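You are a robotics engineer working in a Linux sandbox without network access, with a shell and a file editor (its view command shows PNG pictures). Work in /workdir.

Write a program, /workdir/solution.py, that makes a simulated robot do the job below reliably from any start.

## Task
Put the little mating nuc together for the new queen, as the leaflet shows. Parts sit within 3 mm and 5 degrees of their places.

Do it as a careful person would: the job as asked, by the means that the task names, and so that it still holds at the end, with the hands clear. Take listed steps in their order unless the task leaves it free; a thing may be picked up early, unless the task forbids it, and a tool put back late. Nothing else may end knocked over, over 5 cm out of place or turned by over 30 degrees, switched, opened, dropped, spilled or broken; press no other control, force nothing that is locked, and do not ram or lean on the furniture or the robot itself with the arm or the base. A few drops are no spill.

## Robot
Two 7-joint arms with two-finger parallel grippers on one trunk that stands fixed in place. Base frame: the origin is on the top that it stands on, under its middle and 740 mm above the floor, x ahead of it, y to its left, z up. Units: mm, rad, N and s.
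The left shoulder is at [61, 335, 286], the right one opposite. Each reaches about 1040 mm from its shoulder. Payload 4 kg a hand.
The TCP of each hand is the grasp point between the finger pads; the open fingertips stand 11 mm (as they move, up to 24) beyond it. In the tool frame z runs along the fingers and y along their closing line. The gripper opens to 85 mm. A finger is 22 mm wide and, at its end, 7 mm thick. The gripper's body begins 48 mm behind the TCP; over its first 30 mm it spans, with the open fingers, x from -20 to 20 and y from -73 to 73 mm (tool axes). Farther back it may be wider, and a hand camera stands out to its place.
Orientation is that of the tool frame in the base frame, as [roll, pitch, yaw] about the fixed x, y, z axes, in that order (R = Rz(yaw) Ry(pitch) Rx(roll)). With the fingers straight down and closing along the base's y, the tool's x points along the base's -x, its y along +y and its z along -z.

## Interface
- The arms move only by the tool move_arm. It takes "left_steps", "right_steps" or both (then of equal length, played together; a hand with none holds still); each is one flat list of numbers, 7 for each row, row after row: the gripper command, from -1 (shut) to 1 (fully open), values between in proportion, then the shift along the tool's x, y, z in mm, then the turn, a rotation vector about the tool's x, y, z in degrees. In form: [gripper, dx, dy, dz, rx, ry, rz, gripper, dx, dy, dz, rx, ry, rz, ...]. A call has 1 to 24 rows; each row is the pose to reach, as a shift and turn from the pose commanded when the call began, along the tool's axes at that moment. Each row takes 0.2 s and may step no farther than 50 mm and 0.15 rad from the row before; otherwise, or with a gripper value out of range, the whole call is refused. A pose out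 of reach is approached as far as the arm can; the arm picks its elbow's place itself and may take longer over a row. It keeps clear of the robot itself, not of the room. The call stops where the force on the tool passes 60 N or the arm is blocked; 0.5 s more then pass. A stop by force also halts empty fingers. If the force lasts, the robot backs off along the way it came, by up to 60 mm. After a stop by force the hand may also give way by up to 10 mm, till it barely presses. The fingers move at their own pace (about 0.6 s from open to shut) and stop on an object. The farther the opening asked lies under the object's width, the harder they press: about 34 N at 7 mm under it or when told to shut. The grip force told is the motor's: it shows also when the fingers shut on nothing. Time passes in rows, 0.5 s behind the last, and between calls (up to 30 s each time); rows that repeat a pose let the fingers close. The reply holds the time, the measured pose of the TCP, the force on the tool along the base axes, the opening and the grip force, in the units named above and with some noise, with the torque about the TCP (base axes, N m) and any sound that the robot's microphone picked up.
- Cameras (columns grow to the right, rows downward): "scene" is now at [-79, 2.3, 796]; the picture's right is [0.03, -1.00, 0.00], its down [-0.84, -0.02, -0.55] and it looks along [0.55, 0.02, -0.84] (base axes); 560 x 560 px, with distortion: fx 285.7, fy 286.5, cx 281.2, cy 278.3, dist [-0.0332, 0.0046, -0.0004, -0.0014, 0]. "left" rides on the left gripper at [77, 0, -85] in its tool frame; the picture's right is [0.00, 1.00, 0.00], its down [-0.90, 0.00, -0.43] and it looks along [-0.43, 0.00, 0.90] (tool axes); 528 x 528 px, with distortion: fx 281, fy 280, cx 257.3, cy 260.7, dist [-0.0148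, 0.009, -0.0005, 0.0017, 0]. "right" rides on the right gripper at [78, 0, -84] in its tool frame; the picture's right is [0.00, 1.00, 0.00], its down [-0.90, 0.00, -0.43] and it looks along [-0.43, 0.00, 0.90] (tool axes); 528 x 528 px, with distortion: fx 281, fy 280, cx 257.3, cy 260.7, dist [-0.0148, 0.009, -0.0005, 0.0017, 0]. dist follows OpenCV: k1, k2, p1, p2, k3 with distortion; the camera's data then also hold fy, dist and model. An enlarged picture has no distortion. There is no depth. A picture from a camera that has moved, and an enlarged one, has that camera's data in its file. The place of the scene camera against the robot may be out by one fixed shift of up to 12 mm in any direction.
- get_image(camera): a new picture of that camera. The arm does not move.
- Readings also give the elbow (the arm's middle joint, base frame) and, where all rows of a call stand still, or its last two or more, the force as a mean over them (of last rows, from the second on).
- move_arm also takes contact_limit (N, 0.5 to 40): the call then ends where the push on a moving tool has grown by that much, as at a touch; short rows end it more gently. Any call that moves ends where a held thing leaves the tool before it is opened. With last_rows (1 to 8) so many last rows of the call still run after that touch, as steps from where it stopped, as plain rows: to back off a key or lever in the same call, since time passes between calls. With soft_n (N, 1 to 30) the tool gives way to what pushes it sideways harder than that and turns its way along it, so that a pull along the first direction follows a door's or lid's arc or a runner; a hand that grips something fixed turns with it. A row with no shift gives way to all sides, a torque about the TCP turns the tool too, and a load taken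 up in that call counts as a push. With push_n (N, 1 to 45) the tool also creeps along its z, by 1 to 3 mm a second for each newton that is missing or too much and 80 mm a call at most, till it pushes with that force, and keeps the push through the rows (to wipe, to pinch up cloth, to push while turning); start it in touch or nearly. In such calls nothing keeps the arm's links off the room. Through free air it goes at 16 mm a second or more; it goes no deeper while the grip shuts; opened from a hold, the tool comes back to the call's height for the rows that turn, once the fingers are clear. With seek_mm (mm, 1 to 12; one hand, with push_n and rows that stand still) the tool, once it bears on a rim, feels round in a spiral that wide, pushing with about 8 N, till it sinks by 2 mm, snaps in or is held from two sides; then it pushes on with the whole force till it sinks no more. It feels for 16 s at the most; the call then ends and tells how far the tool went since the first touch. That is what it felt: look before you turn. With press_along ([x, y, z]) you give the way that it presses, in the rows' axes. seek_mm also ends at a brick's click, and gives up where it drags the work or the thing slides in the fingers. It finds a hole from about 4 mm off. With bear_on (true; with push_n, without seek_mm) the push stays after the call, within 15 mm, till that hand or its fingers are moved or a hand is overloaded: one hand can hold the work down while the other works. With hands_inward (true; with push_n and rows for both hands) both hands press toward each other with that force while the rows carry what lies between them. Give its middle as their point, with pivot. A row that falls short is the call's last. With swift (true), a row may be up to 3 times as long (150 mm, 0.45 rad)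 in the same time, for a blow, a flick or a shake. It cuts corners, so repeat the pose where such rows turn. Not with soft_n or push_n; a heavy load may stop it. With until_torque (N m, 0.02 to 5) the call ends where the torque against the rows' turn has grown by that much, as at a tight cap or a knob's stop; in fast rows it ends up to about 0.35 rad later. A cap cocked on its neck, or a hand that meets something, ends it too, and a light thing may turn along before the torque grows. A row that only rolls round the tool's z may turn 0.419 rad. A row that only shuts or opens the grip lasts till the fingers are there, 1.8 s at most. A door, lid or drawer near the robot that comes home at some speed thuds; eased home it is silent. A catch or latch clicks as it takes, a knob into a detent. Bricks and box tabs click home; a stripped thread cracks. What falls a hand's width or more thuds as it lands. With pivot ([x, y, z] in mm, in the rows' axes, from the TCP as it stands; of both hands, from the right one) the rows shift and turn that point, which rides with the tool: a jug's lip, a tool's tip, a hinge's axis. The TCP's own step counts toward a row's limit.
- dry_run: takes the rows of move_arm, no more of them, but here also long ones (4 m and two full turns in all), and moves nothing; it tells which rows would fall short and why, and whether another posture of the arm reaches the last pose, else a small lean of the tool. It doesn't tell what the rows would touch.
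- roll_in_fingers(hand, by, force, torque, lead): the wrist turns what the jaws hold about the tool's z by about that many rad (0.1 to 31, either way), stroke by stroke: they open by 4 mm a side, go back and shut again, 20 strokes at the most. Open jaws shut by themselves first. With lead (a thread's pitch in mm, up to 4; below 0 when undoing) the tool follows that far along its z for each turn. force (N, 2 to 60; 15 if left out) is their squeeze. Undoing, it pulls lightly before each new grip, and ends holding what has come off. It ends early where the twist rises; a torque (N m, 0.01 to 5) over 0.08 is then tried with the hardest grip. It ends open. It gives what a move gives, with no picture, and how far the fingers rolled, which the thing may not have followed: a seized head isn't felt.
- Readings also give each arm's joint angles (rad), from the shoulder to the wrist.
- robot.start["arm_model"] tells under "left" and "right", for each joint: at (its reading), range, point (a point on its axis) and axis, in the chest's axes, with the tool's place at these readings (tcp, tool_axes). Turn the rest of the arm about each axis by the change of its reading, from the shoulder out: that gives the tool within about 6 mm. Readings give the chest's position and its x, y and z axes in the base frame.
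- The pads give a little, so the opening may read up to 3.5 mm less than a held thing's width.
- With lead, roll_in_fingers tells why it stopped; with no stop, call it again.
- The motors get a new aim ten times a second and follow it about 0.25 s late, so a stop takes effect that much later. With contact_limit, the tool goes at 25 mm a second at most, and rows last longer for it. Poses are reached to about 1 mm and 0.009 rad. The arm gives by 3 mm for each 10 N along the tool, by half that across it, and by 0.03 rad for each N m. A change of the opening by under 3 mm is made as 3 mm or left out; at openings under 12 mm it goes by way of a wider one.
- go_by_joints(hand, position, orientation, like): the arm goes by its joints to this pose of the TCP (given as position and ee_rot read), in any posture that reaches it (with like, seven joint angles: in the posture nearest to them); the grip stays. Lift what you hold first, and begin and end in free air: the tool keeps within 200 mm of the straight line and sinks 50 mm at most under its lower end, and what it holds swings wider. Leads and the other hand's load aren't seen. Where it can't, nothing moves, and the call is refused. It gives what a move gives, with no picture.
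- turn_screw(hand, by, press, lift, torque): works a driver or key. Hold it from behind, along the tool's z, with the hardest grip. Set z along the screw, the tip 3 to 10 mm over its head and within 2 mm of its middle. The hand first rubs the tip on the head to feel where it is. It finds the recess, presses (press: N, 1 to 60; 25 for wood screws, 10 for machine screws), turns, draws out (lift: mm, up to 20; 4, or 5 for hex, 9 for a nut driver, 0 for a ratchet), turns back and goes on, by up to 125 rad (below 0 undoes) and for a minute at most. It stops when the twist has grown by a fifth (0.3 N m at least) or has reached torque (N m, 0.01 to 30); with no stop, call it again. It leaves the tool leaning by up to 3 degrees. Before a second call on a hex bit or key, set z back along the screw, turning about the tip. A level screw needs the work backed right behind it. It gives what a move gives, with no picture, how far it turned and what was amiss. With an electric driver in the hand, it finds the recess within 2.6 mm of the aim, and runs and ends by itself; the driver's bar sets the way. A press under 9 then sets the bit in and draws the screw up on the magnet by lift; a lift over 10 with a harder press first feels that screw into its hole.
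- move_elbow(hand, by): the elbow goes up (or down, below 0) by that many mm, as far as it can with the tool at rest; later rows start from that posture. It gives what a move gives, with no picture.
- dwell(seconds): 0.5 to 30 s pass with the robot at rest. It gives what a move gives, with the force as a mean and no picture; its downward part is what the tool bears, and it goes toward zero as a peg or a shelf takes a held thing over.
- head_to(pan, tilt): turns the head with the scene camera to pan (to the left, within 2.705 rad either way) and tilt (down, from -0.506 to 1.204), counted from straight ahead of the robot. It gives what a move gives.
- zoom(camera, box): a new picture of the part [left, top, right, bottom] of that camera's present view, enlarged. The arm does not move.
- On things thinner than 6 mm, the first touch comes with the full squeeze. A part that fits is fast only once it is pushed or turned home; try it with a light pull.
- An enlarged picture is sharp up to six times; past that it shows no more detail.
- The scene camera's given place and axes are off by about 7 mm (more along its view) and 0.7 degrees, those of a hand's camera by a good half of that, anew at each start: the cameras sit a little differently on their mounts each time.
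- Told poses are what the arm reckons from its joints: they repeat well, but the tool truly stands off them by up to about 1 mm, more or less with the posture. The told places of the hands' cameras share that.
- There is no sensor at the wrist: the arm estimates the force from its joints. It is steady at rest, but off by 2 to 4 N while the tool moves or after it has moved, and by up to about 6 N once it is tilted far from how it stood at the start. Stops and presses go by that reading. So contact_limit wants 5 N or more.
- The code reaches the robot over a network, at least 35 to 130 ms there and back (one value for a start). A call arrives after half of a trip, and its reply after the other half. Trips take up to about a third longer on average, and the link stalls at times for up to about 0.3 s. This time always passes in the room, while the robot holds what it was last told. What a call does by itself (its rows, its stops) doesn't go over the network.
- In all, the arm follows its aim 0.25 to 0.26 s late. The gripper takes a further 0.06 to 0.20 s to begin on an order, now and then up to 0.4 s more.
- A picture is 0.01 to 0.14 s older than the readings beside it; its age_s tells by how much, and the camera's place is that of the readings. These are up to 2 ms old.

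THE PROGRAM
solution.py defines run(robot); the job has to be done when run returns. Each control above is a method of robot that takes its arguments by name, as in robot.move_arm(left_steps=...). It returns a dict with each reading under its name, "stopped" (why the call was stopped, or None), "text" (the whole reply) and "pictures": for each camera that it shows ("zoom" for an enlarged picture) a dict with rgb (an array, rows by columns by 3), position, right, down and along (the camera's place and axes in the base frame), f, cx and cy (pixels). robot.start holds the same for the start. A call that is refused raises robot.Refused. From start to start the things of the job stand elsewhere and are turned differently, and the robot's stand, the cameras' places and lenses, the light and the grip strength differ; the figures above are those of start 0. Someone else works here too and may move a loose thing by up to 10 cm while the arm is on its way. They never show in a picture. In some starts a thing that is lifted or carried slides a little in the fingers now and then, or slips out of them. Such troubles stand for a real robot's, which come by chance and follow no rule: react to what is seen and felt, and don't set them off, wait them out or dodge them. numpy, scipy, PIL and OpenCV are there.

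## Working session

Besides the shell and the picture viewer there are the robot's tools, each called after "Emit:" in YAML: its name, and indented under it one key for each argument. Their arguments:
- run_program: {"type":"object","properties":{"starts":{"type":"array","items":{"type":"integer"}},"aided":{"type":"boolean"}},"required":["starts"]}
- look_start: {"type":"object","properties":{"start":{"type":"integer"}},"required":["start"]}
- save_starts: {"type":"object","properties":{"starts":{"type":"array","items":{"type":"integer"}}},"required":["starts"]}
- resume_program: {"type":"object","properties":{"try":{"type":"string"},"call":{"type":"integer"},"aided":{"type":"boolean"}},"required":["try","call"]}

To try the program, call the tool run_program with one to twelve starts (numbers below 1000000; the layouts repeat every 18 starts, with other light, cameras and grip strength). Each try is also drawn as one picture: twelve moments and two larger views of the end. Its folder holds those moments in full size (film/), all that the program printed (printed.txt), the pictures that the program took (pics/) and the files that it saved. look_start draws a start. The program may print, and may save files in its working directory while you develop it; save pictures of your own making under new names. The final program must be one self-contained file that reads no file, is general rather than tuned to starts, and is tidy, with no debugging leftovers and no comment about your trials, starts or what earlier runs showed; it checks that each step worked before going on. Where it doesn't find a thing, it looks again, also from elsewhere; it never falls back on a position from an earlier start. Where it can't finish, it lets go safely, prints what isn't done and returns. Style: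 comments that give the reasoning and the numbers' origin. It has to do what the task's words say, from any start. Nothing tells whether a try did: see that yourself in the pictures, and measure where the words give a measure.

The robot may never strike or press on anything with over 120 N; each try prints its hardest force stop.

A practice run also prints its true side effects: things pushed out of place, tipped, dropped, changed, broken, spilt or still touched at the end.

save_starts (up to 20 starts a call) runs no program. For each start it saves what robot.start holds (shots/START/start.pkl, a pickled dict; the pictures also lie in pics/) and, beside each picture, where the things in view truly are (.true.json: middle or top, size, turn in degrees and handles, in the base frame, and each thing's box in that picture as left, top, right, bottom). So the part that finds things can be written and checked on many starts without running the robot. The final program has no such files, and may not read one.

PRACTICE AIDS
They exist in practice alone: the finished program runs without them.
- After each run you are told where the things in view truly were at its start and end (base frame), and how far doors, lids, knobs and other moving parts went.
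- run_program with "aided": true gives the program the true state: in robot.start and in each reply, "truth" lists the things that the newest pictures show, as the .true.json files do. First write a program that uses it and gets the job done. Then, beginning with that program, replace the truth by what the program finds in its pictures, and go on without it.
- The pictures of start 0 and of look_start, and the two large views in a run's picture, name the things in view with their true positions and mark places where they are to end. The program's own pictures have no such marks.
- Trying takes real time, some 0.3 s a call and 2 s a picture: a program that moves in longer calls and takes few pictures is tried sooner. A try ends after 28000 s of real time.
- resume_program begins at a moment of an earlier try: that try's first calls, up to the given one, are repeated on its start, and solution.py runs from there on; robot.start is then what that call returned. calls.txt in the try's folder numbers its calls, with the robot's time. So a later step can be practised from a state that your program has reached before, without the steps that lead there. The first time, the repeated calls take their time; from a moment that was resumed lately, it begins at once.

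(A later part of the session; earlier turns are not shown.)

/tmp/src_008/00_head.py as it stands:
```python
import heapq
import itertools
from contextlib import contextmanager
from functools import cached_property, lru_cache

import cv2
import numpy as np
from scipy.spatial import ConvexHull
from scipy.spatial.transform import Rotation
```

```bash
cd /workdir; cat src/00_head.py src/a_geo.py src/b_parts.py
```

```text
"""Put the mating nuc together in the leaflet's order: body, queen excluder, feeder, three comb frames, the two slides,
crown board, cork and cell plug, roof.

Every thing is modelled as a few convex solids. It is found in the pictures by its colours, and placed by fitting the
model's edges to the pictures' edges. The fits have a millimetre of play or less, so a carried part and the nuc are
measured in the same pictures, and the part is lowered by feel. A part that lies awkwardly is passed from hand to hand.
After any trouble the part and the nuc are sought anew, and the step begins again from where they are then.
"""
import heapq
import itertools
from contextlib import contextmanager, suppress
from functools import cached_property, lru_cache

import cv2
import numpy as np
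from scipy.spatial import ConvexHull
from scipy.spatial.transform import Rotation


# ---------------------------------------------------------------- poses (4 x 4 matrices, mm)

EX, EY, EZ = np.eye(3)
RANDOM = np.random.default_rng(1)


def unit(v):
    v = np.asarray(v, float)
    return v / (np.linalg.norm(v, axis=-1, keepdims=True) + 1e-12)


def pose(p=(0, 0, 0), R=None):
    T = np.eye(4)
    T[:3, 3] = p
    if R is not None:
        T[:3, :3] = R
    return T


def rot(vector):
    return cv2.Rodrigues(np.asarray(vector, float))[0]


def rotvec(R):
    return Rotation.from_matrix(R[:3, :3]).as_rotvec()


def turn(axis, degrees):
    return pose(R=rot(unit(axis) * np.radians(degrees)))


def shift(x=0.0, y=0.0, z=0.0):
    return pose((x, y, z))


def inv(T):
    return pose(-T[:3, :3].T @ T[:3, 3], T[:3, :3].T)


def apply(T, points):
    return np.asarray(points) @ T[:3, :3].T + T[:3, 3]


def angle(A, B):
    """Degrees between the orientations of two poses."""
    return np.degrees(np.arccos(np.clip((np.sum(A[:3, :3] * B[:3, :3]) - 1) / 2, -1, 1)))


def apart(A, B):
    return np.linalg.norm(A[:3, 3] - B[:3, 3])


def heading(T):
    return np.degrees(np.arctan2(T[1, 0], T[0, 0]))


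def tilt(T):
    return np.degrees(np.arccos(np.clip(T[2, 2], -1, 1)))


def nudged(T, step):
    """T shifted by step[:3] and turned about its own origin by step[3:], both in the parent's axes."""
    return pose(T[:3, 3] + step[:3], rot(step[3:]) @ T[:3, :3])


def step_between(A, B):
    return np.concatenate([B[:3, 3] - A[:3, 3], rotvec(B[:3, :3] @ A[:3, :3].T)])


def even_directions(count):
    z, a = 1 - (2 * np.arange(count) + 1) / count, np.arange(count) * np.pi * (3 - np.sqrt(5))
    return np.c_[np.sqrt(1 - z * z) * np.cos(a), np.sqrt(1 - z * z) * np.sin(a), z]


DIRECTIONS = even_directions(150)


# ---------------------------------------------------------------- shapes made of convex solids

class Solid:
    """A convex solid between two matching polygons; round ones show no creases along their side."""

    def __init__(self, low, high, colour, round_=False):
        self.low, self.high = np.array(low, float), np.array(high, float)
        self.colour, self.round = colour, round_
        self.corners = np.vstack([self.low, self.high])
        middle = self.corners.mean(0)
        anchors = np.vstack([self.low, self.low[:1], self.high[:1]])
        cap = np.cross(self.low[1] - self.low[0], self.low[2] - self.low[1])
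        normals = unit(np.vstack([np.cross(np.roll(self.low, -1, 0) - self.low, self.high - self.low), cap, cap]))
        self.normals = normals * np.sign(np.sum(normals * (anchors - middle), 1))[:, None]
        self.offsets = np.sum(self.normals * anchors, 1)

    def edges(self):
        """Each edge as (start, end, normal of one face, normal of the other, is it a crease)."""
        n, N = len(self.low), self.normals
        for i in range(n):
            j = (i + 1) % n
            yield self.low[i], self.low[j], N[i], N[n], True
            yield self.high[i], self.high[j], N[i], N[n + 1], True
            yield self.low[i], self.high[i], N[i], N[i - 1], not self.round

    def skin(self, gap):
        """Points spread over the faces, about gap apart, and the normal at each."""
        def spread(length):
            count = max(1, int(round(length / gap)))
            return (np.arange(count) + 0.5) / count

        n, points, normals = len(self.low), [], []
        for i in range(n):
            a, b, c, d = self.low[i], self.low[(i + 1) % n], self.high[i], self.high[(i + 1) % n]
            side = np.linalg.norm(b - a)
            if self.round and i % max(1, int(gap / side)):
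                continue
            for u in spread(side):
                for v in spread(np.linalg.norm(c - a)):
                    points.append((a + u * (b - a)) * (1 - v) + (c + u * (d - c)) * v)
                    normals.append(self.normals[i])
        for ring, normal in ((self.low, self.normals[n]), (self.high, self.normals[n + 1])):
            e1 = unit(ring[1] - ring[0])
            e2 = np.cross(normal, e1)
            u, v = (ring - ring[0]) @ e1, (ring - ring[0]) @ e2
            for a in u.min() + spread(np.ptp(u)) * np.ptp(u):
                for b in v.min() + spread(np.ptp(v)) * np.ptp(v):
                    p = ring[0] + a * e1 + b * e2
                    if np.all(self.normals @ p - self.offsets < 1e-6):
                        points.append(p)
                        normals.append(normal)
        return np.array(points), np.array(normals)


def box(x0, x1, y0, y1, z0, z1, colour=None):
    ring = [(x0, y0), (x1, y0), (x1, y1), (x0, y1)]
    return Solid([(x, y, z0) for x, y in ring], [(x, y, z1) for x, y in ring], colour)


def cone(r0, r1, z0, z1, colour=None, x=0.0, y=0.0, sides=24):
    a = np.arange(sides) * 2 * np.pi / sides
    low, high = ([(x + r * np.cos(t), y + r * np.sin(t), z) for t in a] for r, z in ((r0, z0), (r1, z1)))
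    return Solid(low, high, colour, round_=True)


class Shape:
    """A union of solids, with sample points along its edges and over its skin.

    holes: round openings (x, y, z, radius) whose rims show. hollows: solids cut out of it, where another thing may
    be; they count for distances only.
    """

    def __init__(self, solids, gap=3.0, holes=(), clear=False, hollows=()):
        self.solids, self.gap, self.holes, self.clear = solids, gap, holes, clear
        self.hollow = hollows and Shape(hollows)
        self.normals = np.vstack([s.normals for s in solids]).astype(np.float32)
        self.offsets = np.concatenate([s.offsets for s in solids]).astype(np.float32)
        self.firsts = np.cumsum([0] + [len(s.offsets) for s in solids[:-1]])
        self.corners = np.vstack([s.corners for s in solids])
        self.low, self.high = self.corners.min(0), self.corners.max(0)
        self.middle = (self.low + self.high) / 2
        self.radius = np.linalg.norm(self.corners - self.middle, axis=1).max()

    def distances(self, points):
        """For each point and solid: how far outside the point is (a lower bound; below 0 inside)."""
        return np.maximum.reduceat(points.astype(np.float32) @ self.normals.T - self.offsets, self.firsts, axis=1)

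    def distance(self, points):
        outside = self.distances(points).min(1)
        return np.maximum(outside, -self.hollow.distance(points)) if self.hollow else outside

    def entries(self, starts, ends, inset=0.0):
        """For each line and solid: at which share of the line it enters the solid, or inf."""
        first = np.atleast_2d(starts).astype(np.float32) @ self.normals.T - self.offsets + np.float32(inset)
        rate = ends.astype(np.float32) @ self.normals.T - self.offsets + np.float32(inset) - first
        rate[np.abs(rate) < 1e-6] = 1e-6
        cross = -first / rate
        enter = np.maximum(np.maximum.reduceat(np.where(rate < 0, cross, 0), self.firsts, axis=1), 0)
        leave = np.minimum(np.minimum.reduceat(np.where(rate > 0, cross, 1), self.firsts, axis=1), 1)
        return np.where(enter < leave, enter, np.inf)

    def hides(self, eye, points, inset=0.15):
        """Which of the points does the shape hide from the eye?"""
        return self.entries(eye, points, inset).min(1) < np.inf

    def colour_on(self, starts, ends):
        """The number of the first colour that each line meets, or -1."""
        entries = self.entries(starts, ends)
        numbers = np.array([COLOUR_NUMBER[s.colour] for s in self.solids])
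        return np.where(entries.min(1) < np.inf, numbers[entries.argmin(1)], -1)

    @cached_property
    def edges(self):
        """Samples along the edges, without the seams where solids of one colour join."""
        rows = []
        for solid in self.solids:
            for a, b, n1, n2, crease in solid.edges():
                count = max(1, int(round(np.linalg.norm(b - a) / self.gap)))
                rows += [(a + (k + 0.5) / count * (b - a), unit(b - a), n1, n2, crease, solid.colour)
                         for k in range(count)]
        points, along, n1, n2, crease, colour = (np.array(c) for c in zip(*rows))
        alike = colour[:, None] == np.array([s.colour for s in self.solids])
        keep = self.distances(points).min(1) > -0.05
        for side in (n1 - 0.5 * n2, n2 - 0.5 * n1):
            keep &= ~np.any((self.distances(points + 0.3 * side) < 0) & alike, axis=1) | ~crease
        edges = dict(points=points[keep], along=along[keep], n1=n1[keep], n2=n2[keep], crease=crease[keep],
                     colour=colour[keep])
        for x, y, z, r in self.holes:
            a = np.linspace(0, 2 * np.pi, int(4 * np.pi * r / self.gap), endpoint=False)
            out = np.c_[np.cos(a), np.sin(a), 0 * a]
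            ring = dict(points=(x, y, z) + r * out, along=np.cross(EZ, out), n1=np.tile(EZ, (len(a), 1)), n2=-out,
                        crease=np.ones(len(a), bool), colour=np.full(len(a), self.solids[0].colour))
            edges = {key: np.concatenate([edges[key], ring[key]]) for key in edges}
        return edges

    @cached_property
    def skin(self):
        """Samples over the faces that are open to the air."""
        parts = [s.skin(2 * self.gap) for s in self.solids]
        points, normals = (np.vstack(c) for c in zip(*parts))
        colour = np.concatenate([[COLOUR_NUMBER[s.colour]] * len(p) for s, (p, _) in zip(self.solids, parts)])
        keep = self.distances(points + 0.3 * normals).min(1) > 0
        return dict(points=points[keep], normals=normals[keep], colour=colour[keep])

    @cached_property
    def spots(self):
        """A few skin samples, and how much of the shape's picture each stands for when seen from each direction."""
        pick = RANDOM.permutation(len(self.skin["points"]))[:int(100 + self.radius / 2)]
        points, normals, colour = (self.skin[key][pick] for key in ("points", "normals", "colour"))
        shares = np.array([np.maximum(normals @ d, 0) * ~self.hides(points + 1000 * d, points) for d in DIRECTIONS])
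        return points, colour, (shares / shares.sum(1).max()).astype(np.float32)

    @cached_property
    def hull(self):
        corners = self.corners[ConvexHull(self.corners).vertices]
        return corners[np.unique(np.argmax(DIRECTIONS[::4] @ (corners - self.middle).T, 1))]

    @cached_property
    def probes(self):
        """Points enough to tell whether the shape touches something."""
        edge = self.edges["points"]
        return np.vstack([self.corners, edge[::max(1, len(edge) // 200)]])

    @cached_property
    def rests(self):
        """The turns in which the shape can lie on a flat top."""
        weight = self.skin["points"].mean(0)
        turns = []
        for plane in np.unique(np.round(ConvexHull(self.corners).equations, 4), axis=0):
            R = Rotation.align_vectors([-EZ], [plane[:3]])[0].as_matrix()
            foot = self.corners[self.corners @ plane[:3] + plane[3] > -0.1] @ R.T
            if cv2.pointPolygonTest(cv2.convexHull(foot[:, :2].astype(np.float32)), tuple(R[:2] @ weight), True) > 1:
                turns.append(R)
        return np.array(turns)


# ---------------------------------------------------------------- the parts
# Sizes in mm, measured in close pictures. Each part's origin is the middle of its underside as it stands in the nuc.

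# A colour is: log(red / green) and log(blue / green), both against the board's grey mat, the spread of each, and the
# range of the mean log level from deep shade to full light.
COLOURS = {
    "mat": (0.00, 0.00, 0.045, 0.04, 3.9, 4.95), "rack": (0.33, -0.10, 0.16, 0.09, 2.8, 4.5),
    "blue": (-0.08, 0.06, 0.05, 0.045, 4.2, 5.6), "white": (0.09, -0.02, 0.05, 0.06, 4.6, 5.7),
    "paper": (0.12, -0.07, 0.05, 0.07, 4.4, 5.6), "steel": (0.05, -0.02, 0.09, 0.09, 3.9, 5.5),
    "wood": (0.31, -0.33, 0.08, 0.09, 3.7, 5.4), "handle": (0.38, -0.35, 0.06, 0.08, 4.3, 5.3),
    "cork": (0.32, -0.34, 0.06, 0.07, 4.1, 5.3), "fondant": (0.18, -0.23, 0.05, 0.07, 4.0, 5.2),
    "comb": (0.34, -0.88, 0.11, 0.22, 3.6, 5.1), "yellow": (0.25, -1.15, 0.09, 0.32, 3.8, 5.4),
    "red": (1.03, -0.06, 0.22, 0.11, 3.5, 5.2), "green": (-0.50, -0.35, 0.18, 0.10, 3.4, 5.1),
    "orange": (0.64, -0.80, 0.11, 0.36, 3.4, 5.2), "black": (0.04, 0.03, 0.10, 0.08, 2.0, 4.35),
    "pad": (0.05, -0.02, 0.15, 0.15, 2.0, 5.0), "clear": (0.01, 0.02, 0.11, 0.11, 4.5, 5.6),
}
COLOUR_NUMBER = {name: i for i, name in enumerate(COLOURS)}
COLOUR_TABLE = np.array(list(COLOURS.values()), np.float32)

MAT = 9.0  # the top of the board's mat
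NOTCHES = (-72, -36, 0)  # along the body, for the frames
GROOVE = 26.1  # for the excluder
CHANNEL = 48  # to either side, on the outer wall, for the slides
FEED_HOLE, CELL_HOLE = 63, -18  # along the crown board


def prism(ring, axis, a, b, colour=None):
    """A polygon, given in the two other axes, drawn out along an axis from a to b."""
    return Solid(np.insert(np.array(ring, float), axis, a, 1), np.insert(np.array(ring, float), axis, b, 1), colour)


def body_shape():
    solids = [box(-94, 94, -54, 54, 0, 12, "wood")]
    for s in (1, -1):
        solids += [box(-108, 108, s * 61, s * 68, 0, 107, "blue"), box(s * 101, s * 108, -61, 61, 0, 107, "blue"),
                   box(-101, 101, s * 54, s * 61, 0, 85, "blue"), box(s * 94, s * 101, -54, 54, 0, 85, "blue"),
                   box(s * 94, s * 101, -61, 61, 85, 99, "wood"),
                   box(s * CHANNEL - 25, s * CHANNEL + 25, -75.6, -68, 4, 8, "steel")]
        for a, b in zip([-94] + [x + 6.75 for x in NOTCHES], [x - 6.75 for x in NOTCHES] + [94]):
            tooth = [(a, 85), (b, 85), (b, 96), (b - 2 * (b < 94), 99), (a + 2 * (a > -94), 99), (a, 96)]
            solids.append(prism(tooth, 1, s * 54, s * 61, "steel"))
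        for k in (1, -1):
            solids += [box(GROOVE + k * 2.25, GROOVE + k * 6.1, s * 48, s * 54, 12, 84.5, "wood"),
                       box(s * CHANNEL + k * 25, s * CHANNEL + k * 29, -75.6, -68, 4, 49, "steel"),
                       box(s * CHANNEL + k * 19, s * CHANNEL + k * 25, -75.6, -72.6, 8, 49, "steel")]
    return Shape(solids, 4)


def board_shape():
    """The board that the parts are laid out on, with its racks."""
    solids = [box(-430, 430, -160, 160, 0, 8.5, "wood"), box(-423, 423, -153, 153, 8.5, MAT, "mat"),
              cone(16.2, 16.2, MAT, 31, "rack", 50, -120), cone(21.2, 21.2, MAT, 31, "rack", 118, -120)]
    for s in (1, -1):
        solids += [box(x + s * 5.2, x + s * 12.2, -122, -28, MAT, 25, "rack") for x in (-175, -233, -291)]
        solids += [box(x - 23, x + 23, -115 + s * 2.2, -115 + s * 10, MAT, 28, "rack") for x in (-95, -20)]
        solids += [box(-349 + s * 2, -349 + s * 9, -115, -35, MAT, 25, "rack"),
                   box(275 + s * 66.8, 275 + s * 73.2, -143, -33, MAT, 19, "rack")]
    return Shape(solids, 8, hollows=[cone(9, 9, MAT, 45, x=50, y=-120), cone(13.5, 13.5, MAT, 45, x=118, y=-120)])


def slide_shape(colour):
    return Shape([box(-24, 24, -1.5, 1.5, 0, 74, colour), box(-7, 7, -22.3, -1.5, 60, 74, colour)], 2)


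BODY, BOARD = body_shape(), board_shape()
RACKS = Shape(BOARD.solids[2:])
LEAFLET = Shape([prism([(-96, 1), (-94, 0), (41, 264), (39, 265)], 0, -210, 210, "paper"),
                 box(-210, 210, -96, 96, 0, 2, "paper")], 10)
MAST = Shape([cone(55, 55, 0, 850, x=-15, sides=12)], 30)  # it carries the scene camera
FRAME = Shape([box(-6, 6, -60, 60, 66, 78, "wood"), box(-4, 4, -43, 43, 0, 7, "wood"),
               box(-2, 2, -43, 43, 7, 66, "comb"), *(box(-4, 4, s * 43, s * 48.5, 0, 66, "wood") for s in (1, -1))])
EXCLUDER = Shape([box(-1.5, 1.5, -53, 53, 0, 85, "yellow"), box(-6, 6, -30, 30, 75, 85, "yellow")])
FEEDER = Shape([box(-25, 25, -49, 49, 3, 46, "fondant"), box(-25, 25, -6, 6, 62, 74, "white"),
                box(-25, 25, -49, 49, 0, 3, "white"),
                *(box(s * 25, s * 28, -52, 52, 0, 74, "white") for s in (1, -1)),
                *(box(-25, 25, s * 49, s * 52, 0, 74, "white") for s in (1, -1))])
RED, GREEN = slide_shape("red"), slide_shape("green")
CROWN = Shape([box(-100, 100, -60, 60, 0, 3, "clear"), cone(7.5, 7.5, 3, 17, "black", 20)], 4,
              holes=[(CELL_HOLE, 0, 3, 8), (FEED_HOLE, 0, 3, 13)], clear=True)
KNOB = Shape(CROWN.solids[1:], 1.5)
PLUG = Shape([cone(5, 7.5, 0, 6, "orange"), cone(7.5, 7.5, 6, 19.5, "orange"),
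              cone(11.8, 11.8, 19.5, 32.7, "orange")], 2)
CORK = Shape([cone(11, 12, 0, 9, "cork"), cone(16.8, 16.8, 9, 21.8, "cork")], 2)
ROOF = Shape([box(-115, 115, -75, 75, 0, 32.5, "white"), box(-40, 40, -8, 8, 32.5, 52.5, "handle")], 5,
             hollows=[box(-110, 110, -70, 70, -20, 22)])


# ---------------------------------------------------------------- the gripper

def fingertip(opening):
    """How far the fingertips stand beyond the TCP: 11 mm when open, and they swing on links of 57.5 mm."""
    return 11 + np.sqrt(57.5 ** 2 - (37 - (85 - opening) / 2) ** 2) - 44


PADS = Shape([prism([(-11, -27), (11, -27), (11, 8.5), (9.5, 10), (-9.5, 10), (-11, 8.5)], 1, s * 42.5, s * 49, "pad")
              for s in (1, -1)], 1.5)  # of the open gripper, in its tool frame


@lru_cache(None)
def gripper_shape(opening, whole=True):
    """The gripper in its tool frame, as the other hand's camera shows it; not whole: what its own camera sees."""
    w, tip = opening / 2, fingertip(opening)
    solids = []
    for s in (1, -1):
        for half, ring in ((11, [(0, 0), (6.5, 0), (6.5, -39), (0, -39)]),
                           (8, [(6.5, -7), (12.5, -7), (27, -39), (6.5, -39)]),
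                           (14.5, [(0, -39), (27, -39), (33, -52), (33, -60), (0, -60)])):
            solids.append(prism([(s * (w + y), tip + z) for y, z in ring], 0, -half, half))
    swing = 0.68 - 0.8 * opening / 85  # of the 32 mm cranks that drive the fingers
    links = [(w + 33, tip - 60), (38 + 32 * np.cos(swing), -85 + 32 * np.sin(swing)), (45, -103)]
    solids.append(prism(links + [(-y, z) for y, z in links[::-1]], 0, -20, 20))
    if whole:
        solids += [cone(41, 41, -185, -90, sides=12), box(-54, -28, -17, 17, -122, -75),
                   box(38, 96, -21, 21, -122, -77), box(0, 74, -46, 46, -182, -143)]
    return Shape(solids)


@lru_cache(None)
def gripper_probes(opening):
    """Points over the gripper, and the room that each wants: none at the fingers, more where the model is coarse."""
    points, room = [], []
    for i, solid in enumerate(gripper_shape(opening).solids):
        gap, wanted = (4, 0) if i in (0, 3) else (7, 0) if i < 6 else (10, 1) if i == 6 else (22, 8)
        some = [a + (b - a) * np.linspace(0, 1, int(np.linalg.norm(b - a) / gap) + 2)[:-1, None]
                for a, b, *_ in solid.edges()]
        some = np.vstack(some + [solid.corners, solid.skin(1.5 * gap)[0]])
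        points.append(some)
        room.append(np.full(len(some), wanted))
    return np.vstack(points), np.concatenate(room)
```

```bash
cd /workdir; cat src/c_view.py src/d_find.py
```

```text
# ---------------------------------------------------------------- pictures, and fitting shapes to their edges

class Thing:
    """A shape and its pose: in the base frame, or in that of its holder, which is a hand's name or another thing."""

    def __init__(self, shape, T=None, holder=None, slack=0):
        self.shape, self.T, self.holder = shape, T, holder
        self.slack = slack  # extra room to keep from it, where its pose is known only roughly
        self.fallen = False  # has it dropped to where it lies? Then it may have shoved other things

    @property
    def held(self):
        return isinstance(self.holder, str)

    def frame(self, tools=None):
        return tools[self.holder] if self.held else np.eye(4) if self.holder is None else self.holder.T

    def place(self, tools=None):
        return self.frame(tools) @ self.T


class Camera:
    """What is learnt about a camera: how it sits on its mount against what is told, and how it shows the mat."""

    def __init__(self, name):
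        self.name, self.mount, self.cast = name, np.eye(4), np.array([-0.08, -0.04, 0], np.float32)


def sample(image, pixels):
    pixels = pixels.astype(np.float32)
    return cv2.remap(image, pixels[..., 0], pixels[..., 1], cv2.INTER_LINEAR, borderMode=cv2.BORDER_CONSTANT)


def likeness(tints, numbers):
    """How much like the numbered colours these tints are, from 0 to 1."""
    u, v, spread_u, spread_v, low, high = np.moveaxis(COLOUR_TABLE[numbers], -1, 0)
    level = tints[..., 2]
    off = ((tints[..., 0] - u) / spread_u) ** 2 + ((tints[..., 1] - v) / spread_v) ** 2
    off += ((level - np.clip(level, low, high)) / 0.1) ** 2
    return 1 / (1 + (off / 4) ** 2)


def covered(eye, points, things, tools, balls=None, inset=0.15):
    """Which points (base frame) do these things and balls hide from the eye?"""
    way = points - eye

    def passes(centres, radii):
        nearest = np.clip(way @ (centres - eye).T / np.sum(way * way, 1)[:, None], 0, 1)[..., None] * way[:, None]
        return np.any(np.linalg.norm(nearest - (centres - eye), axis=2) < radii, axis=1)

    hidden = np.zeros(len(points), bool) if balls is None else passes(balls[:, :3], balls[:, 3])
    for thing in things:
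        T = thing.place(tools)
        maybe = ~hidden & passes(apply(T, thing.shape.middle[None]), thing.shape.radius)
        if maybe.any() and not (thing.shape.clear and thing.held):  # the carried crown board has to be looked through
            hidden[maybe] = thing.shape.hides(apply(inv(T), eye), apply(inv(T), points[maybe]), inset)
    return hidden


class View:
    """A picture without distortion, with the hands' poses, their openings and the arms (as balls) at that time."""

    def __init__(self, picture, camera, tools=None, openings=None, balls=None):
        self.camera, self.tools, self.openings, self.balls = camera, tools or {}, openings, balls
        self.f, self.centre = picture["f"], np.array([picture["cx"], picture["cy"]]) - 0.5  # told from a pixel's corner
        self.rgb = np.ascontiguousarray(picture["rgb"])
        if "dist" in picture:
            K = np.array([[self.f, 0, self.centre[0]], [0, picture["fy"], self.centre[1]], [0, 0, 1]])
            square = K.copy()
            square[1, 1] = self.f
            self.rgb = cv2.undistort(self.rgb, K, np.array(picture["dist"], float), None, square)
        axes = np.array([picture["right"], picture["down"], picture["along"]]).T
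        self.told = pose(picture["position"], Rotation.from_matrix(axes).as_matrix())
        self.size = np.array(self.rgb.shape[1::-1])

    @property
    def T(self):
        return self.told @ self.camera.mount

    def project(self, points):
        T = self.T
        local = (points - T[:3, 3]) @ T[:3, :3]
        depth = np.maximum(local[..., 2], 1.0)
        return self.centre + self.f * local[..., :2] / depth[..., None], depth

    def contains(self, pixels):
        return np.all((pixels > 2) & (pixels < self.size - 3), axis=-1)

    def rays(self, pixels):
        local = np.concatenate([(pixels - self.centre) / self.f, np.ones(np.shape(pixels)[:-1] + (1,))], -1)
        return unit(local @ self.T[:3, :3].T)

    @cached_property
    def smooth(self):
        return cv2.GaussianBlur(self.rgb.astype(np.float32), (0, 0), 0.8)

    @cached_property
    def slopes(self):
        """Colour change per pixel, to the right and downward."""
        return cv2.Sobel(self.smooth, -1, 1, 0, scale=1 / 8), cv2.Sobel(self.smooth, -1, 0, 1, scale=1 / 8)

    def tints(self, pixels=None):
        """The colours at these pixels (or at all), in the terms of COLOURS."""
        level = np.log((self.smooth if pixels is None else sample(self.smooth, pixels)) + 8)
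        return level @ np.array([[1, 0, 1 / 3], [-1, -1, 1 / 3], [0, 1, 1 / 3]], np.float32) - self.camera.cast

    def grippers(self):
        return [Thing(gripper_shape(round(self.openings[h]), h != self.camera.name), T) for h, T in self.tools.items()]

    def hidden(self, thing, points, things):
        """Which of a thing's points lie behind one of these things or the robot? The grippers are taken 1 mm larger,
        so that their edges are not mistaken for a part's."""
        eye = self.T[:3, 3]
        if thing.shape is PADS:
            return np.full(len(points), thing.holder != self.camera.name)
        return (covered(eye, points, things, self.tools, self.balls)
                | covered(eye, points, self.grippers(), self.tools, inset=-1.0))

    def outline(self, thing, others):
        """Numbers of the thing's edge samples that this picture can show."""
        edges, T = thing.shape.edges, thing.place(self.tools)
        eye = apply(inv(T), self.T[:3, 3])
        to_eye = unit(eye - edges["points"])
        a, b = np.sum(to_eye * edges["n1"], 1), np.sum(to_eye * edges["n2"], 1)
        shown = (a * b < 0) | (edges["crease"] & (np.minimum(a, b) > 0))
        shown &= np.abs(np.sum(to_eye * edges["along"], 1)) < 0.97
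        points = apply(T, edges["points"])
        if thing.shape.clear:  # against the pale nuc a clear sheet's border doesn't show; its holes and its knob do
            border = np.abs(edges["points"][:, :2] / thing.shape.high[:2]).max(1) > 0.99
            bodies = [t for t in others if t.shape is BODY]
            shown &= ~(border & covered(self.T[:3, 3], 3 * points - 2 * self.T[:3, 3], bodies, self.tools, inset=-2))
        numbers = np.flatnonzero(shown & self.contains(self.project(points)[0]))
        hidden = self.hidden(thing, points[numbers], list(others)) | thing.shape.hides(eye, edges["points"][numbers])
        return numbers[~hidden]

    def skin_tints(self, thing, others):
        """The tints at the thing's visible skin samples, and the colours that belong there."""
        skin, T = thing.shape.skin, thing.place(self.tools)
        eye = apply(inv(T), self.T[:3, 3])
        points = apply(T, skin["points"])
        pixels = self.project(points)[0]
        facing = np.sum(skin["normals"] * unit(eye - skin["points"]), 1) > 0.15
        numbers = np.flatnonzero(facing & self.contains(pixels))
        numbers = numbers[::len(numbers) // 400 + 1]
        hidden = self.hidden(thing, points[numbers], others) | thing.shape.hides(eye, skin["points"][numbers])
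        numbers = numbers[~hidden]
        if not len(numbers):
            return np.zeros((0, 3)), numbers
        return self.tints(pixels[numbers, None])[:, 0], skin["colour"][numbers]


class Match:
    """For each visible edge sample of a thing: the picture's four strongest edges that run beside it."""

    def __init__(self, view, thing, others, reach):
        self.view, self.thing = view, thing
        self.numbers = view.outline(thing, others)
        self.count = len(self.numbers)
        if not self.count:
            return
        edges, T = thing.shape.edges, thing.place(view.tools)
        self.points = edges["points"][self.numbers]
        world = apply(T, self.points)
        self.pixels, depth = view.project(world)
        along = unit(view.project(world + edges["along"][self.numbers] @ T[:3, :3].T)[0] - self.pixels)
        self.across = along[:, ::-1] * (1, -1)
        self.mm = depth / view.f
        half = int(np.clip(reach / np.median(self.mm), 3, 60)) + 1
        line = self.pixels[:, None] + np.arange(-half, half + 1)[None, :, None] * self.across[:, None]
        gx, gy = (sum(sample(g, line + k * along[:, None]) for k in (-1.5, 0, 1.5)) / 3 for g in view.slopes)
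        cx, cy = self.across.T[:, :, None, None].astype(np.float32)
        strength = np.linalg.norm(gx * cx + gy * cy, axis=2)
        slanted = np.linalg.norm(gy * cx - gx * cy, axis=2)
        before, here, after = strength[:, :-2], strength[:, 1:-1], strength[:, 2:]
        peaks = np.where((here >= before) & (here > after) & (slanted[:, 1:-1] < 0.6 * here), here, 0)
        peaks /= sample(view.smooth, line[:, 1:-1]).mean(2) + 25  # so that shade hides no edge
        best = np.argsort(-peaks, axis=1)[:, :4]
        before, here, after, peaks = (np.take_along_axis(a, best, 1) for a in (before, here, after, peaks))
        self.found = best + 1 - half + np.clip((after - before) / (2 * (2 * here - before - after) + 1e-9), -1, 1)
        # A slope of 0.012 a pixel is the grain of the pictures; from about 0.05 on an edge is beyond doubt.
        self.trust = np.clip((peaks - 0.012) / 0.04, 0, 1) * (0.6 + 0.4 * peaks / (peaks[:, :1] + 1e-9))
        self.trust *= 0.1 + 0.9 * self.right_colours(T, depth)

    def right_colours(self, T, depth):
        """An edge counts where the part's colour lies on the part's side, and not beyond its outline."""
        view, shape = self.view, self.thing.shape
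        eye, sides = view.T[:3, 3], (2, -2)
        ends = [eye + view.rays(self.pixels + k * self.across) * 3 * depth[:, None] for k in sides]
        wanted = [shape.colour_on(apply(inv(T), eye), apply(inv(T), e))[:, None] for e in ends]
        tints = [view.tints(self.pixels[:, None] + (self.found + k)[..., None] * self.across[:, None]) for k in sides]
        right = np.ones_like(self.found)
        for mine, opposite, tint, beyond in zip(wanted, wanted[::-1], tints, tints[::-1]):
            if shape.clear:  # a clear sheet lightens whatever lies behind it
                right *= np.where((mine == COLOUR_NUMBER["clear"]) & (opposite < 0), 0.3 + 0.7 * (
                    (tint[..., 2] > beyond[..., 2]) | (beyond[..., 2] > 5.1)), 1)
                continue
            outside = np.where(opposite < 0, 1, 1 - 0.6 * likeness(tint, opposite))
            right *= np.where(mine < 0, outside, 0.15 + 0.85 * likeness(tint, mine))
        return right

    def misses(self, spread):
        """For each sample: mm from the model's edge to the likeliest edge of the picture, and its weight."""
        pixels = self.view.project(apply(self.thing.place(self.view.tools), self.points))[0]
        miss = (self.found - np.sum((pixels - self.pixels) * self.across, 1)[:, None]) * self.mm[:, None]
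        spread = np.maximum(spread, 0.8 * self.mm)[:, None]
        weight = self.trust * np.exp(-0.5 * (miss / spread) ** 2)
        pick = np.arange(self.count), weight.argmax(1)
        return miss[pick], weight[pick]

    def gradients(self):
        """How the misses shrink with a step of the thing, and with a step of the camera on its mount."""
        view, thing = self.view, self.thing
        T, C = thing.place(view.tools), view.T
        world = apply(T, self.points)
        local = (world - C[:3, 3]) @ C[:3, :3]
        g = np.c_[self.across, -np.sum(self.across * local[:, :2], 1) / local[:, 2]]
        of_camera = -np.c_[g, np.cross(local, g)]
        parent = thing.frame(view.tools)[:3, :3]
        g, lever = g @ C[:3, :3].T @ parent, (world - apply(T, thing.shape.middle)) @ parent
        return np.c_[g, np.cross(lever, g)], of_camera


def fit(views, things, others=(), reaches=(6, 3, 1.5), priors=None, cameras=()):
    """Move the things, and the given cameras on their mounts, till the shapes' edges lie on the pictures' edges.

    reaches: how far off (mm) edges are sought, round by round. priors: for a thing, the pose that is expected and six
    standard deviations (mm and rad, about its middle).
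    """
    priors = priors or {}
    size = 6 * (len(things) + len(cameras))
    middles = [pose(t.shape.middle) for t in things]
    for reach in reaches:
        matches = [(i, Match(view, thing, [t for t in (*things, *others) if t is not thing], reach))
                   for view in views for i, thing in enumerate(things)]
        for spread in reach * np.array([0.6, 0.45, 0.3, 0.2]):
            H, b = np.zeros((size, size)), np.zeros(size)
            for i, match in matches:
                if not match.count:
                    continue
                miss, weight = match.misses(spread)
                J = np.zeros((match.count, size))
                J[:, 6 * i:6 * i + 6], of_camera = match.gradients()
                if match.view.camera in cameras:
                    k = 6 * (len(things) + cameras.index(match.view.camera))
                    J[:, k:k + 6] = of_camera
                # Neighbouring samples err together, so each counts for less than its own precision.
                weight = weight / (0.3 + 2 * match.mm + spread) ** 2
                H += J.T @ (J * weight[:, None])
                b += J.T @ (weight * miss)
            pulls = [(step_between(t.T @ m, priors[t][0] @ m), priors[t][1]) if t in priors
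                     else (np.zeros(6), [10] * 3 + [0.2] * 3) for t, m in zip(things, middles)]
            # The task tells how far off the cameras are: about 4 mm and 0.4 degrees, the scene camera more.
            pulls += [(step_between(c.mount, np.eye(4)), np.repeat((12, 0.012) if c.name == "scene" else (6, 0.005), 3))
                      for c in cameras]
            for i, (pull, sigma) in enumerate(pulls):
                block = np.arange(6 * i, 6 * i + 6)
                H[block, block] += 1 / np.square(sigma)
                b[block] += pull / np.square(sigma)
            steps = np.linalg.solve(H, b).reshape(-1, 6)
            for thing, middle, step in zip(things, middles, steps):
                thing.T = nudged(thing.T @ middle, step) @ inv(middle)
            for camera, step in zip(cameras, steps[len(things):]):
                camera.mount = camera.mount @ pose(step[:3], rot(step[3:]))


def agreement(views, thing, others=(), within=0.8):
    """How well the pictures bear a thing out, from 0 to 1: the share of its edge that is found (within so many mm)
    times the share of its skin that has the right colour. Ten samples' worth of doubt is added to each."""
    others = [t for t in others if t is not thing]
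    matches = [Match(view, thing, others, 2 * within) for view in views]
    found = np.concatenate([m.misses(within)[1] for m in matches if m.count] + [np.zeros(10)])
    like = np.concatenate([likeness(*view.skin_tints(thing, others)) for view in views] + [np.full(10, 0.5)])
    return found.mean() * like.mean()


def own_edges(views, thing, others, A, B):
    """For two poses of a thing: how many of its edge samples are found in places where the other pose has no edge."""
    counts = np.zeros(2)
    for view in views:
        pair = [Match(view, Thing(thing.shape, T, thing.holder), [t for t in others if t is not thing], 1.6)
                for T in (A, B)]
        for i, (mine, theirs) in enumerate((pair, pair[::-1])):
            if mine.count and theirs.count:
                way = (mine.pixels[:, None] - theirs.pixels) * mine.mm[:, None, None]
                near = np.linalg.norm(way, axis=2) < thing.shape.gap
                shared = near & (np.abs(np.sum(way * theirs.across, 2)) < 1.2)
                counts[i] += mine.misses(0.8)[1][~shared.any(1)].sum()
    return counts
# ---------------------------------------------------------------- searching pictures for a shape

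def painted(view, things):
    """What these things and the robot put into every second pixel of a picture: distances and colour numbers."""
    rays = view.rays(np.stack(np.meshgrid(*(np.arange(0, n, 2) for n in view.size)), -1)).astype(np.float32)
    depth, colour = np.full(rays.shape[:2], np.inf, np.float32), np.full(rays.shape[:2], -1)
    for thing in [t for t in things if not t.shape.clear] + view.grippers():
        T = thing.place(view.tools)
        eye = apply(inv(T), view.T[:3, 3])
        for solid in thing.shape.solids:
            pixels = view.project(apply(T, solid.corners))[0] / 2
            (x0, y0), (x1, y1) = np.clip([pixels.min(0), pixels.max(0) + 2], 0, 9999).astype(int)
            rate = rays[y0:y1, x0:x1] @ (T[:3, :3] @ solid.normals.T).astype(np.float32) + 1e-9
            cross = (solid.offsets - solid.normals @ eye).astype(np.float32) / rate
            enter = np.where(rate < 0, cross, 0).max(-1)
            hit = (enter < np.where(rate > 0, cross, np.inf).min(-1)) & (enter < depth[y0:y1, x0:x1])
            depth[y0:y1, x0:x1][hit] = enter[hit]
            colour[y0:y1, x0:x1][hit] = COLOUR_NUMBER.get(solid.colour, -1)
    for *centre, radius in () if view.balls is None else view.balls:
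        way = centre - view.T[:3, 3]
        depth[rays @ way > np.sqrt(max(way @ way - radius ** 2, 0))] = 0
    return rays, depth, colour


class Clues:
    """How much each pixel of a picture speaks for or against a shape's colours, given the things already known."""

    def __init__(self, view, shape, known):
        self.view, self.shape = view, shape
        self.rays, self.depth, colour = painted(view, known)
        tints = view.tints()[::2, ::2]
        explained = np.where(colour == COLOUR_NUMBER["paper"], 1, likeness(tints, colour) * (colour >= 0))
        explained = cv2.dilate(explained.astype(np.float32), np.ones((2, 2)))
        self.colours, self.layer = np.unique(shape.spots[1], return_inverse=True)
        like = np.stack([likeness(tints, c) for c in self.colours])
        self.gain, self.loss = like * (1 - 0.9 * explained) * (self.depth > 100), 0.5 * (1 - like)
        self.any_gain = self.gain.max(0)

    def cells(self, pixels):
        x, y = np.moveaxis(np.clip(pixels / 2 + 0.5, 0, np.array(self.depth.shape[::-1]) - 1).astype(int), -1, 0)
        return y, x

    def scores(self, R, p):
        """For many poses at once: the share of the shape's picture with the right colour, less that with a wrong one.
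        Where the colour goes on beyond the outline, it belongs to something larger and counts less."""
        view, (points, _, shares) = self.view, self.shape.spots
        eye = view.T[:3, 3]
        way = np.einsum("nij,ni->nj", R, eye - p) - self.shape.middle
        world = points @ R.transpose(0, 2, 1) + p[:, None]
        pixels = view.project(world)[0]
        y, x = self.cells(pixels)
        open_ = view.contains(pixels) & (np.linalg.norm(world - eye, axis=2) < self.depth[y, x] + 8)
        weight = shares[np.argmax(way @ DIRECTIONS.T, 1)] * open_
        rim = view.project(self.shape.hull @ R.transpose(0, 2, 1) + p[:, None])[0]
        rim = rim[np.arange(len(p))[:, None], np.argmax(rim @ COMPASS.T, 1)]
        around = np.concatenate([rim, (rim + np.roll(rim, 1, 1)) / 2], 1)
        margin = 2 + 6 * view.f / np.linalg.norm(way, axis=1)  # 6 mm, and 2 pixels for the blur
        around += unit(around - around.mean(1, keepdims=True)) * margin[:, None, None]
        beyond = self.any_gain[self.cells(around)].mean(1)
        return (np.sum(weight * self.gain[self.layer, y, x], 1) * (1 - beyond)
                - np.sum(weight * self.loss[self.layer, y, x], 1))

    def guesses(self, R, heights):
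        """Places for the shape in these turns and at these heights that put a spot of it on a pixel of its colour.
        A patch of that colour that is much larger than the shape, such as the bare table, gets few of them."""
        points, _, shares = self.shape.spots
        spot = RANDOM.choice(len(points), len(R), p=shares.sum(0, float) / shares.sum(dtype=float))
        rays = np.zeros((len(R), 3))
        span = int(2 * self.shape.radius * self.view.f / self.view.T[2, 3]) + 2  # twice its size, in these pixels
        alone = np.maximum(1 - cv2.blur(self.any_gain, (span, span)), 0.1) ** 3 * (self.rays[..., 2] < -0.25)
        for layer, gain in enumerate(self.gain):
            chance = (cv2.blur(gain, (2, 2)) ** 3 * alone).ravel().astype(float) + 1e-12
            some = self.layer[spot] == layer
            rays[some] = self.rays.reshape(-1, 3)[RANDOM.choice(len(chance), some.sum(), p=chance / chance.sum())]
        lever, eye = np.einsum("nij,nj->ni", R, points[spot]), self.view.T[:3, 3]
        return eye + rays * ((heights + lever[:, 2] - eye[2]) / np.minimum(rays[:, 2], -0.1))[:, None] - lever


COMPASS = np.array([(np.cos(a), np.sin(a)) for a in np.arange(8) * np.pi / 4])


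def search(shape, views, known, stands_on=None, near=None, around=130, wanted=6):
    """The likeliest rough poses of a shape: upright on a top of a given height, or else in any turn.

    Guesses from the pixels of its colours climb in random steps; a guess that lies flat on the mat stays flat.
    """
    clues = [Clues(view, shape, known) for view in views]

    def lowest(R):
        return (shape.hull @ R.transpose(0, 2, 1))[..., 2].min(1)

    def score(R, p):
        middle = p + R @ shape.middle
        fair = (p[:, 2] + lowest(R) > -3) & (np.abs(middle[:, :2] - (450, 0)) < (550, 800)).all(1)  # within reach
        fair &= (R[:, 2, 2] > 0.2) | (not shape.clear)  # so wide a sheet doesn't land on its back
        if near is not None:
            fair &= np.linalg.norm(middle[:, :2] - near[:2], axis=1) < around + shape.radius
        return np.where(fair, sum(c.scores(R, p) for c in clues), -9)

    def distinct(R, p, scores, count, mm, degrees):
        middles, taken, free = p + R @ shape.middle, [], np.ones(len(p), bool)
        while len(taken) < count and free.any():
            i = np.flatnonzero(free)[scores[free].argmax()]
            taken.append(i)
            free &= ((np.linalg.norm(middles - middles[i], axis=1) > mm)
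                     | (np.sum(R * R[i], (1, 2)) < 1 + 2 * np.cos(np.radians(degrees))))
        return np.array(taken)

    count = 4000
    kind = RANDOM.integers(0, 3 if stands_on is None else 1, count)  # upright, lying, or anyhow
    R = np.where((kind == 1)[:, None, None], shape.rests[RANDOM.integers(0, len(shape.rests), count)], np.eye(3))
    R = Rotation.from_euler("z", RANDOM.uniform(0, 2 * np.pi, (count, 1))).as_matrix() @ R
    flat = kind < 2
    R[~flat] = Rotation.random(np.sum(~flat), RANDOM).as_matrix()
    flat &= (RANDOM.random(count) < 0.7) | (stands_on is not None)
    # What doesn't lie on the mat mostly leans on something low, or else lies on the nuc.
    above = np.where(RANDOM.random(count) < 0.7, 110 * RANDOM.random(count) ** 3, RANDOM.uniform(90, 110, count))
    heights = (MAT if stands_on is None else stands_on) + ~flat * above - lowest(R)
    p = np.vstack([c.guesses(R[k], heights[k]) for c, k in zip(clues, np.array_split(np.arange(count), len(clues)))])
    scores = score(R, p)
    for keep, size in zip((100, 80, 60, 50, 40, 30, 24, 20, 16, 14, 12, 12), np.geomspace(0.3, 0.02, 12)):
        best = distinct(R, p, scores, keep, 0.4 * shape.radius, 35)
        parents = np.repeat(best, 800 // keep)
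        R, p, flat = R[parents], p[parents], flat[parents]
        steps = RANDOM.normal(0, size, (len(p), 6)) * RANDOM.uniform(0.2, 1.3, (len(p), 2)).repeat(3, 1)
        steps[flat, 2:5], steps[::800 // keep] = 0, 0
        middles = p + R @ shape.middle + steps[:, :3] * 0.7 * shape.radius
        R = Rotation.from_rotvec(1.5 * steps[:, 3:]).as_matrix() @ R
        p = middles - R @ shape.middle
        scores = score(R, p)
    poses = [pose(p[i], R[i]) for i in distinct(R, p, scores, wanted, 0.4 * shape.radius, 35)]
    if shape is CROWN:  # its black knob is easier to find than the clear sheet
        poses += [pose(apply(T, KNOB.middle)) @ turn(EZ, degrees) @ pose(-KNOB.middle)
                  for T in search(KNOB, views, known, near=near, around=around + 60, wanted=2)
                  for degrees in range(0, 360, 15)]
    return poses


def balance(view, things=()):
    """Learn a camera's colour cast from the mat: from where it is known to lie, else from the commonest dark grey."""
    rays, _, colour = painted(view, things)
    tints = view.tints()[::2, ::2]
    if things:
        tints = tints[colour == COLOUR_NUMBER["mat"]]
    else:
        ground = view.T[:2, 3] + rays[..., :2] * (view.T[2, 3] / np.maximum(-rays[..., 2:], 0.01))
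        tints = tints[(np.abs(ground - (500, 0)) < (250, 400)).all(-1)]
    tints = tints[(np.abs(tints - (0, 0, 4.5)) < (0.15, 0.15, 0.4)).all(1), :2]
    if len(tints) > 200:
        some = tints[::len(tints) // 200]
        close = np.linalg.norm(some[:, None] - some, axis=2) < 0.025
        view.camera.cast[:2] += some[close[close.sum(1).argmax()]].mean(0)


def search_board(view):
    """The two ways round in which the board's rectangle covers the most grey mat and the least bare wood."""
    best = -np.inf, None
    grid = np.stack([*np.meshgrid(np.arange(-800, 800, 5), np.arange(-600, 600, 5)), np.full((240, 320), MAT)], -1)
    middle = shift(450)
    tints = view.tints(view.project(apply(middle, grid))[0])
    evidence = (likeness(tints, COLOUR_NUMBER["mat"]) - (tints[..., 0] - tints[..., 1] > 0.35)).astype(np.float32)
    for degrees in range(180):
        T = turn(EZ, degrees)
        turned = sample(evidence, (apply(T, grid)[..., :2] - grid[0, 0, :2]) / 5)
        cover = cv2.blur(turned, (846 // 5, 306 // 5), borderType=cv2.BORDER_CONSTANT)
        if cover.max() > best[0]:
            best = cover.max(), middle @ T @ shift(*grid.reshape(-1, 3)[cover.argmax(), :2])
    return [best[1], best[1] @ turn(EZ, 180)]


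def gap_between(thing, others):
    """The narrowest gap from a resting thing to the others and the table; below 0 where it would reach into one."""
    points = apply(thing.T, thing.shape.probes)
    gaps = [points[:, 2].min()]
    for other in others:
        if other is not thing and other.holder is not thing and not other.held:
            T = other.place()
            gap = min(other.shape.distance(apply(inv(T), points)).min(),
                      thing.shape.distance(apply(inv(thing.T) @ T, other.shape.probes)).min())
            shoved = thing.fallen and other.holder is None and other.shape.radius < 100
            gaps.append(max(gap, 0) if shoved else gap)
    return min(gaps)


def standing(T, give=1.0):
    """A prior for fit: the thing stands level at this pose's height, give or take so many mm."""
    return shift(*T[:3, 3]) @ turn(EZ, heading(T)), [50, 50, give, 0.003, 0.003, 0.5]


def best_of(thing, poses, views, others, reaches=(8, 4, 2, 1.2), within=0.8, prior=None):
    """Fit the thing from each of these poses and leave it at the best; the results as (score, pose), best first."""
    results = []
    for thing.T in poses:
        fit(views, [thing], others, reaches, prior and {thing: prior(thing.T)})
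        score = agreement(views, thing, others, within)
        if prior is None:  # a resting thing neither floats nor sinks into another
            score /= 1 + (gap_between(thing, others) / (5 * within)) ** 4
        results.append((score, thing.T))
    results.sort(key=lambda result: -result[0])
    thing.T = results[0][1]
    return results
```

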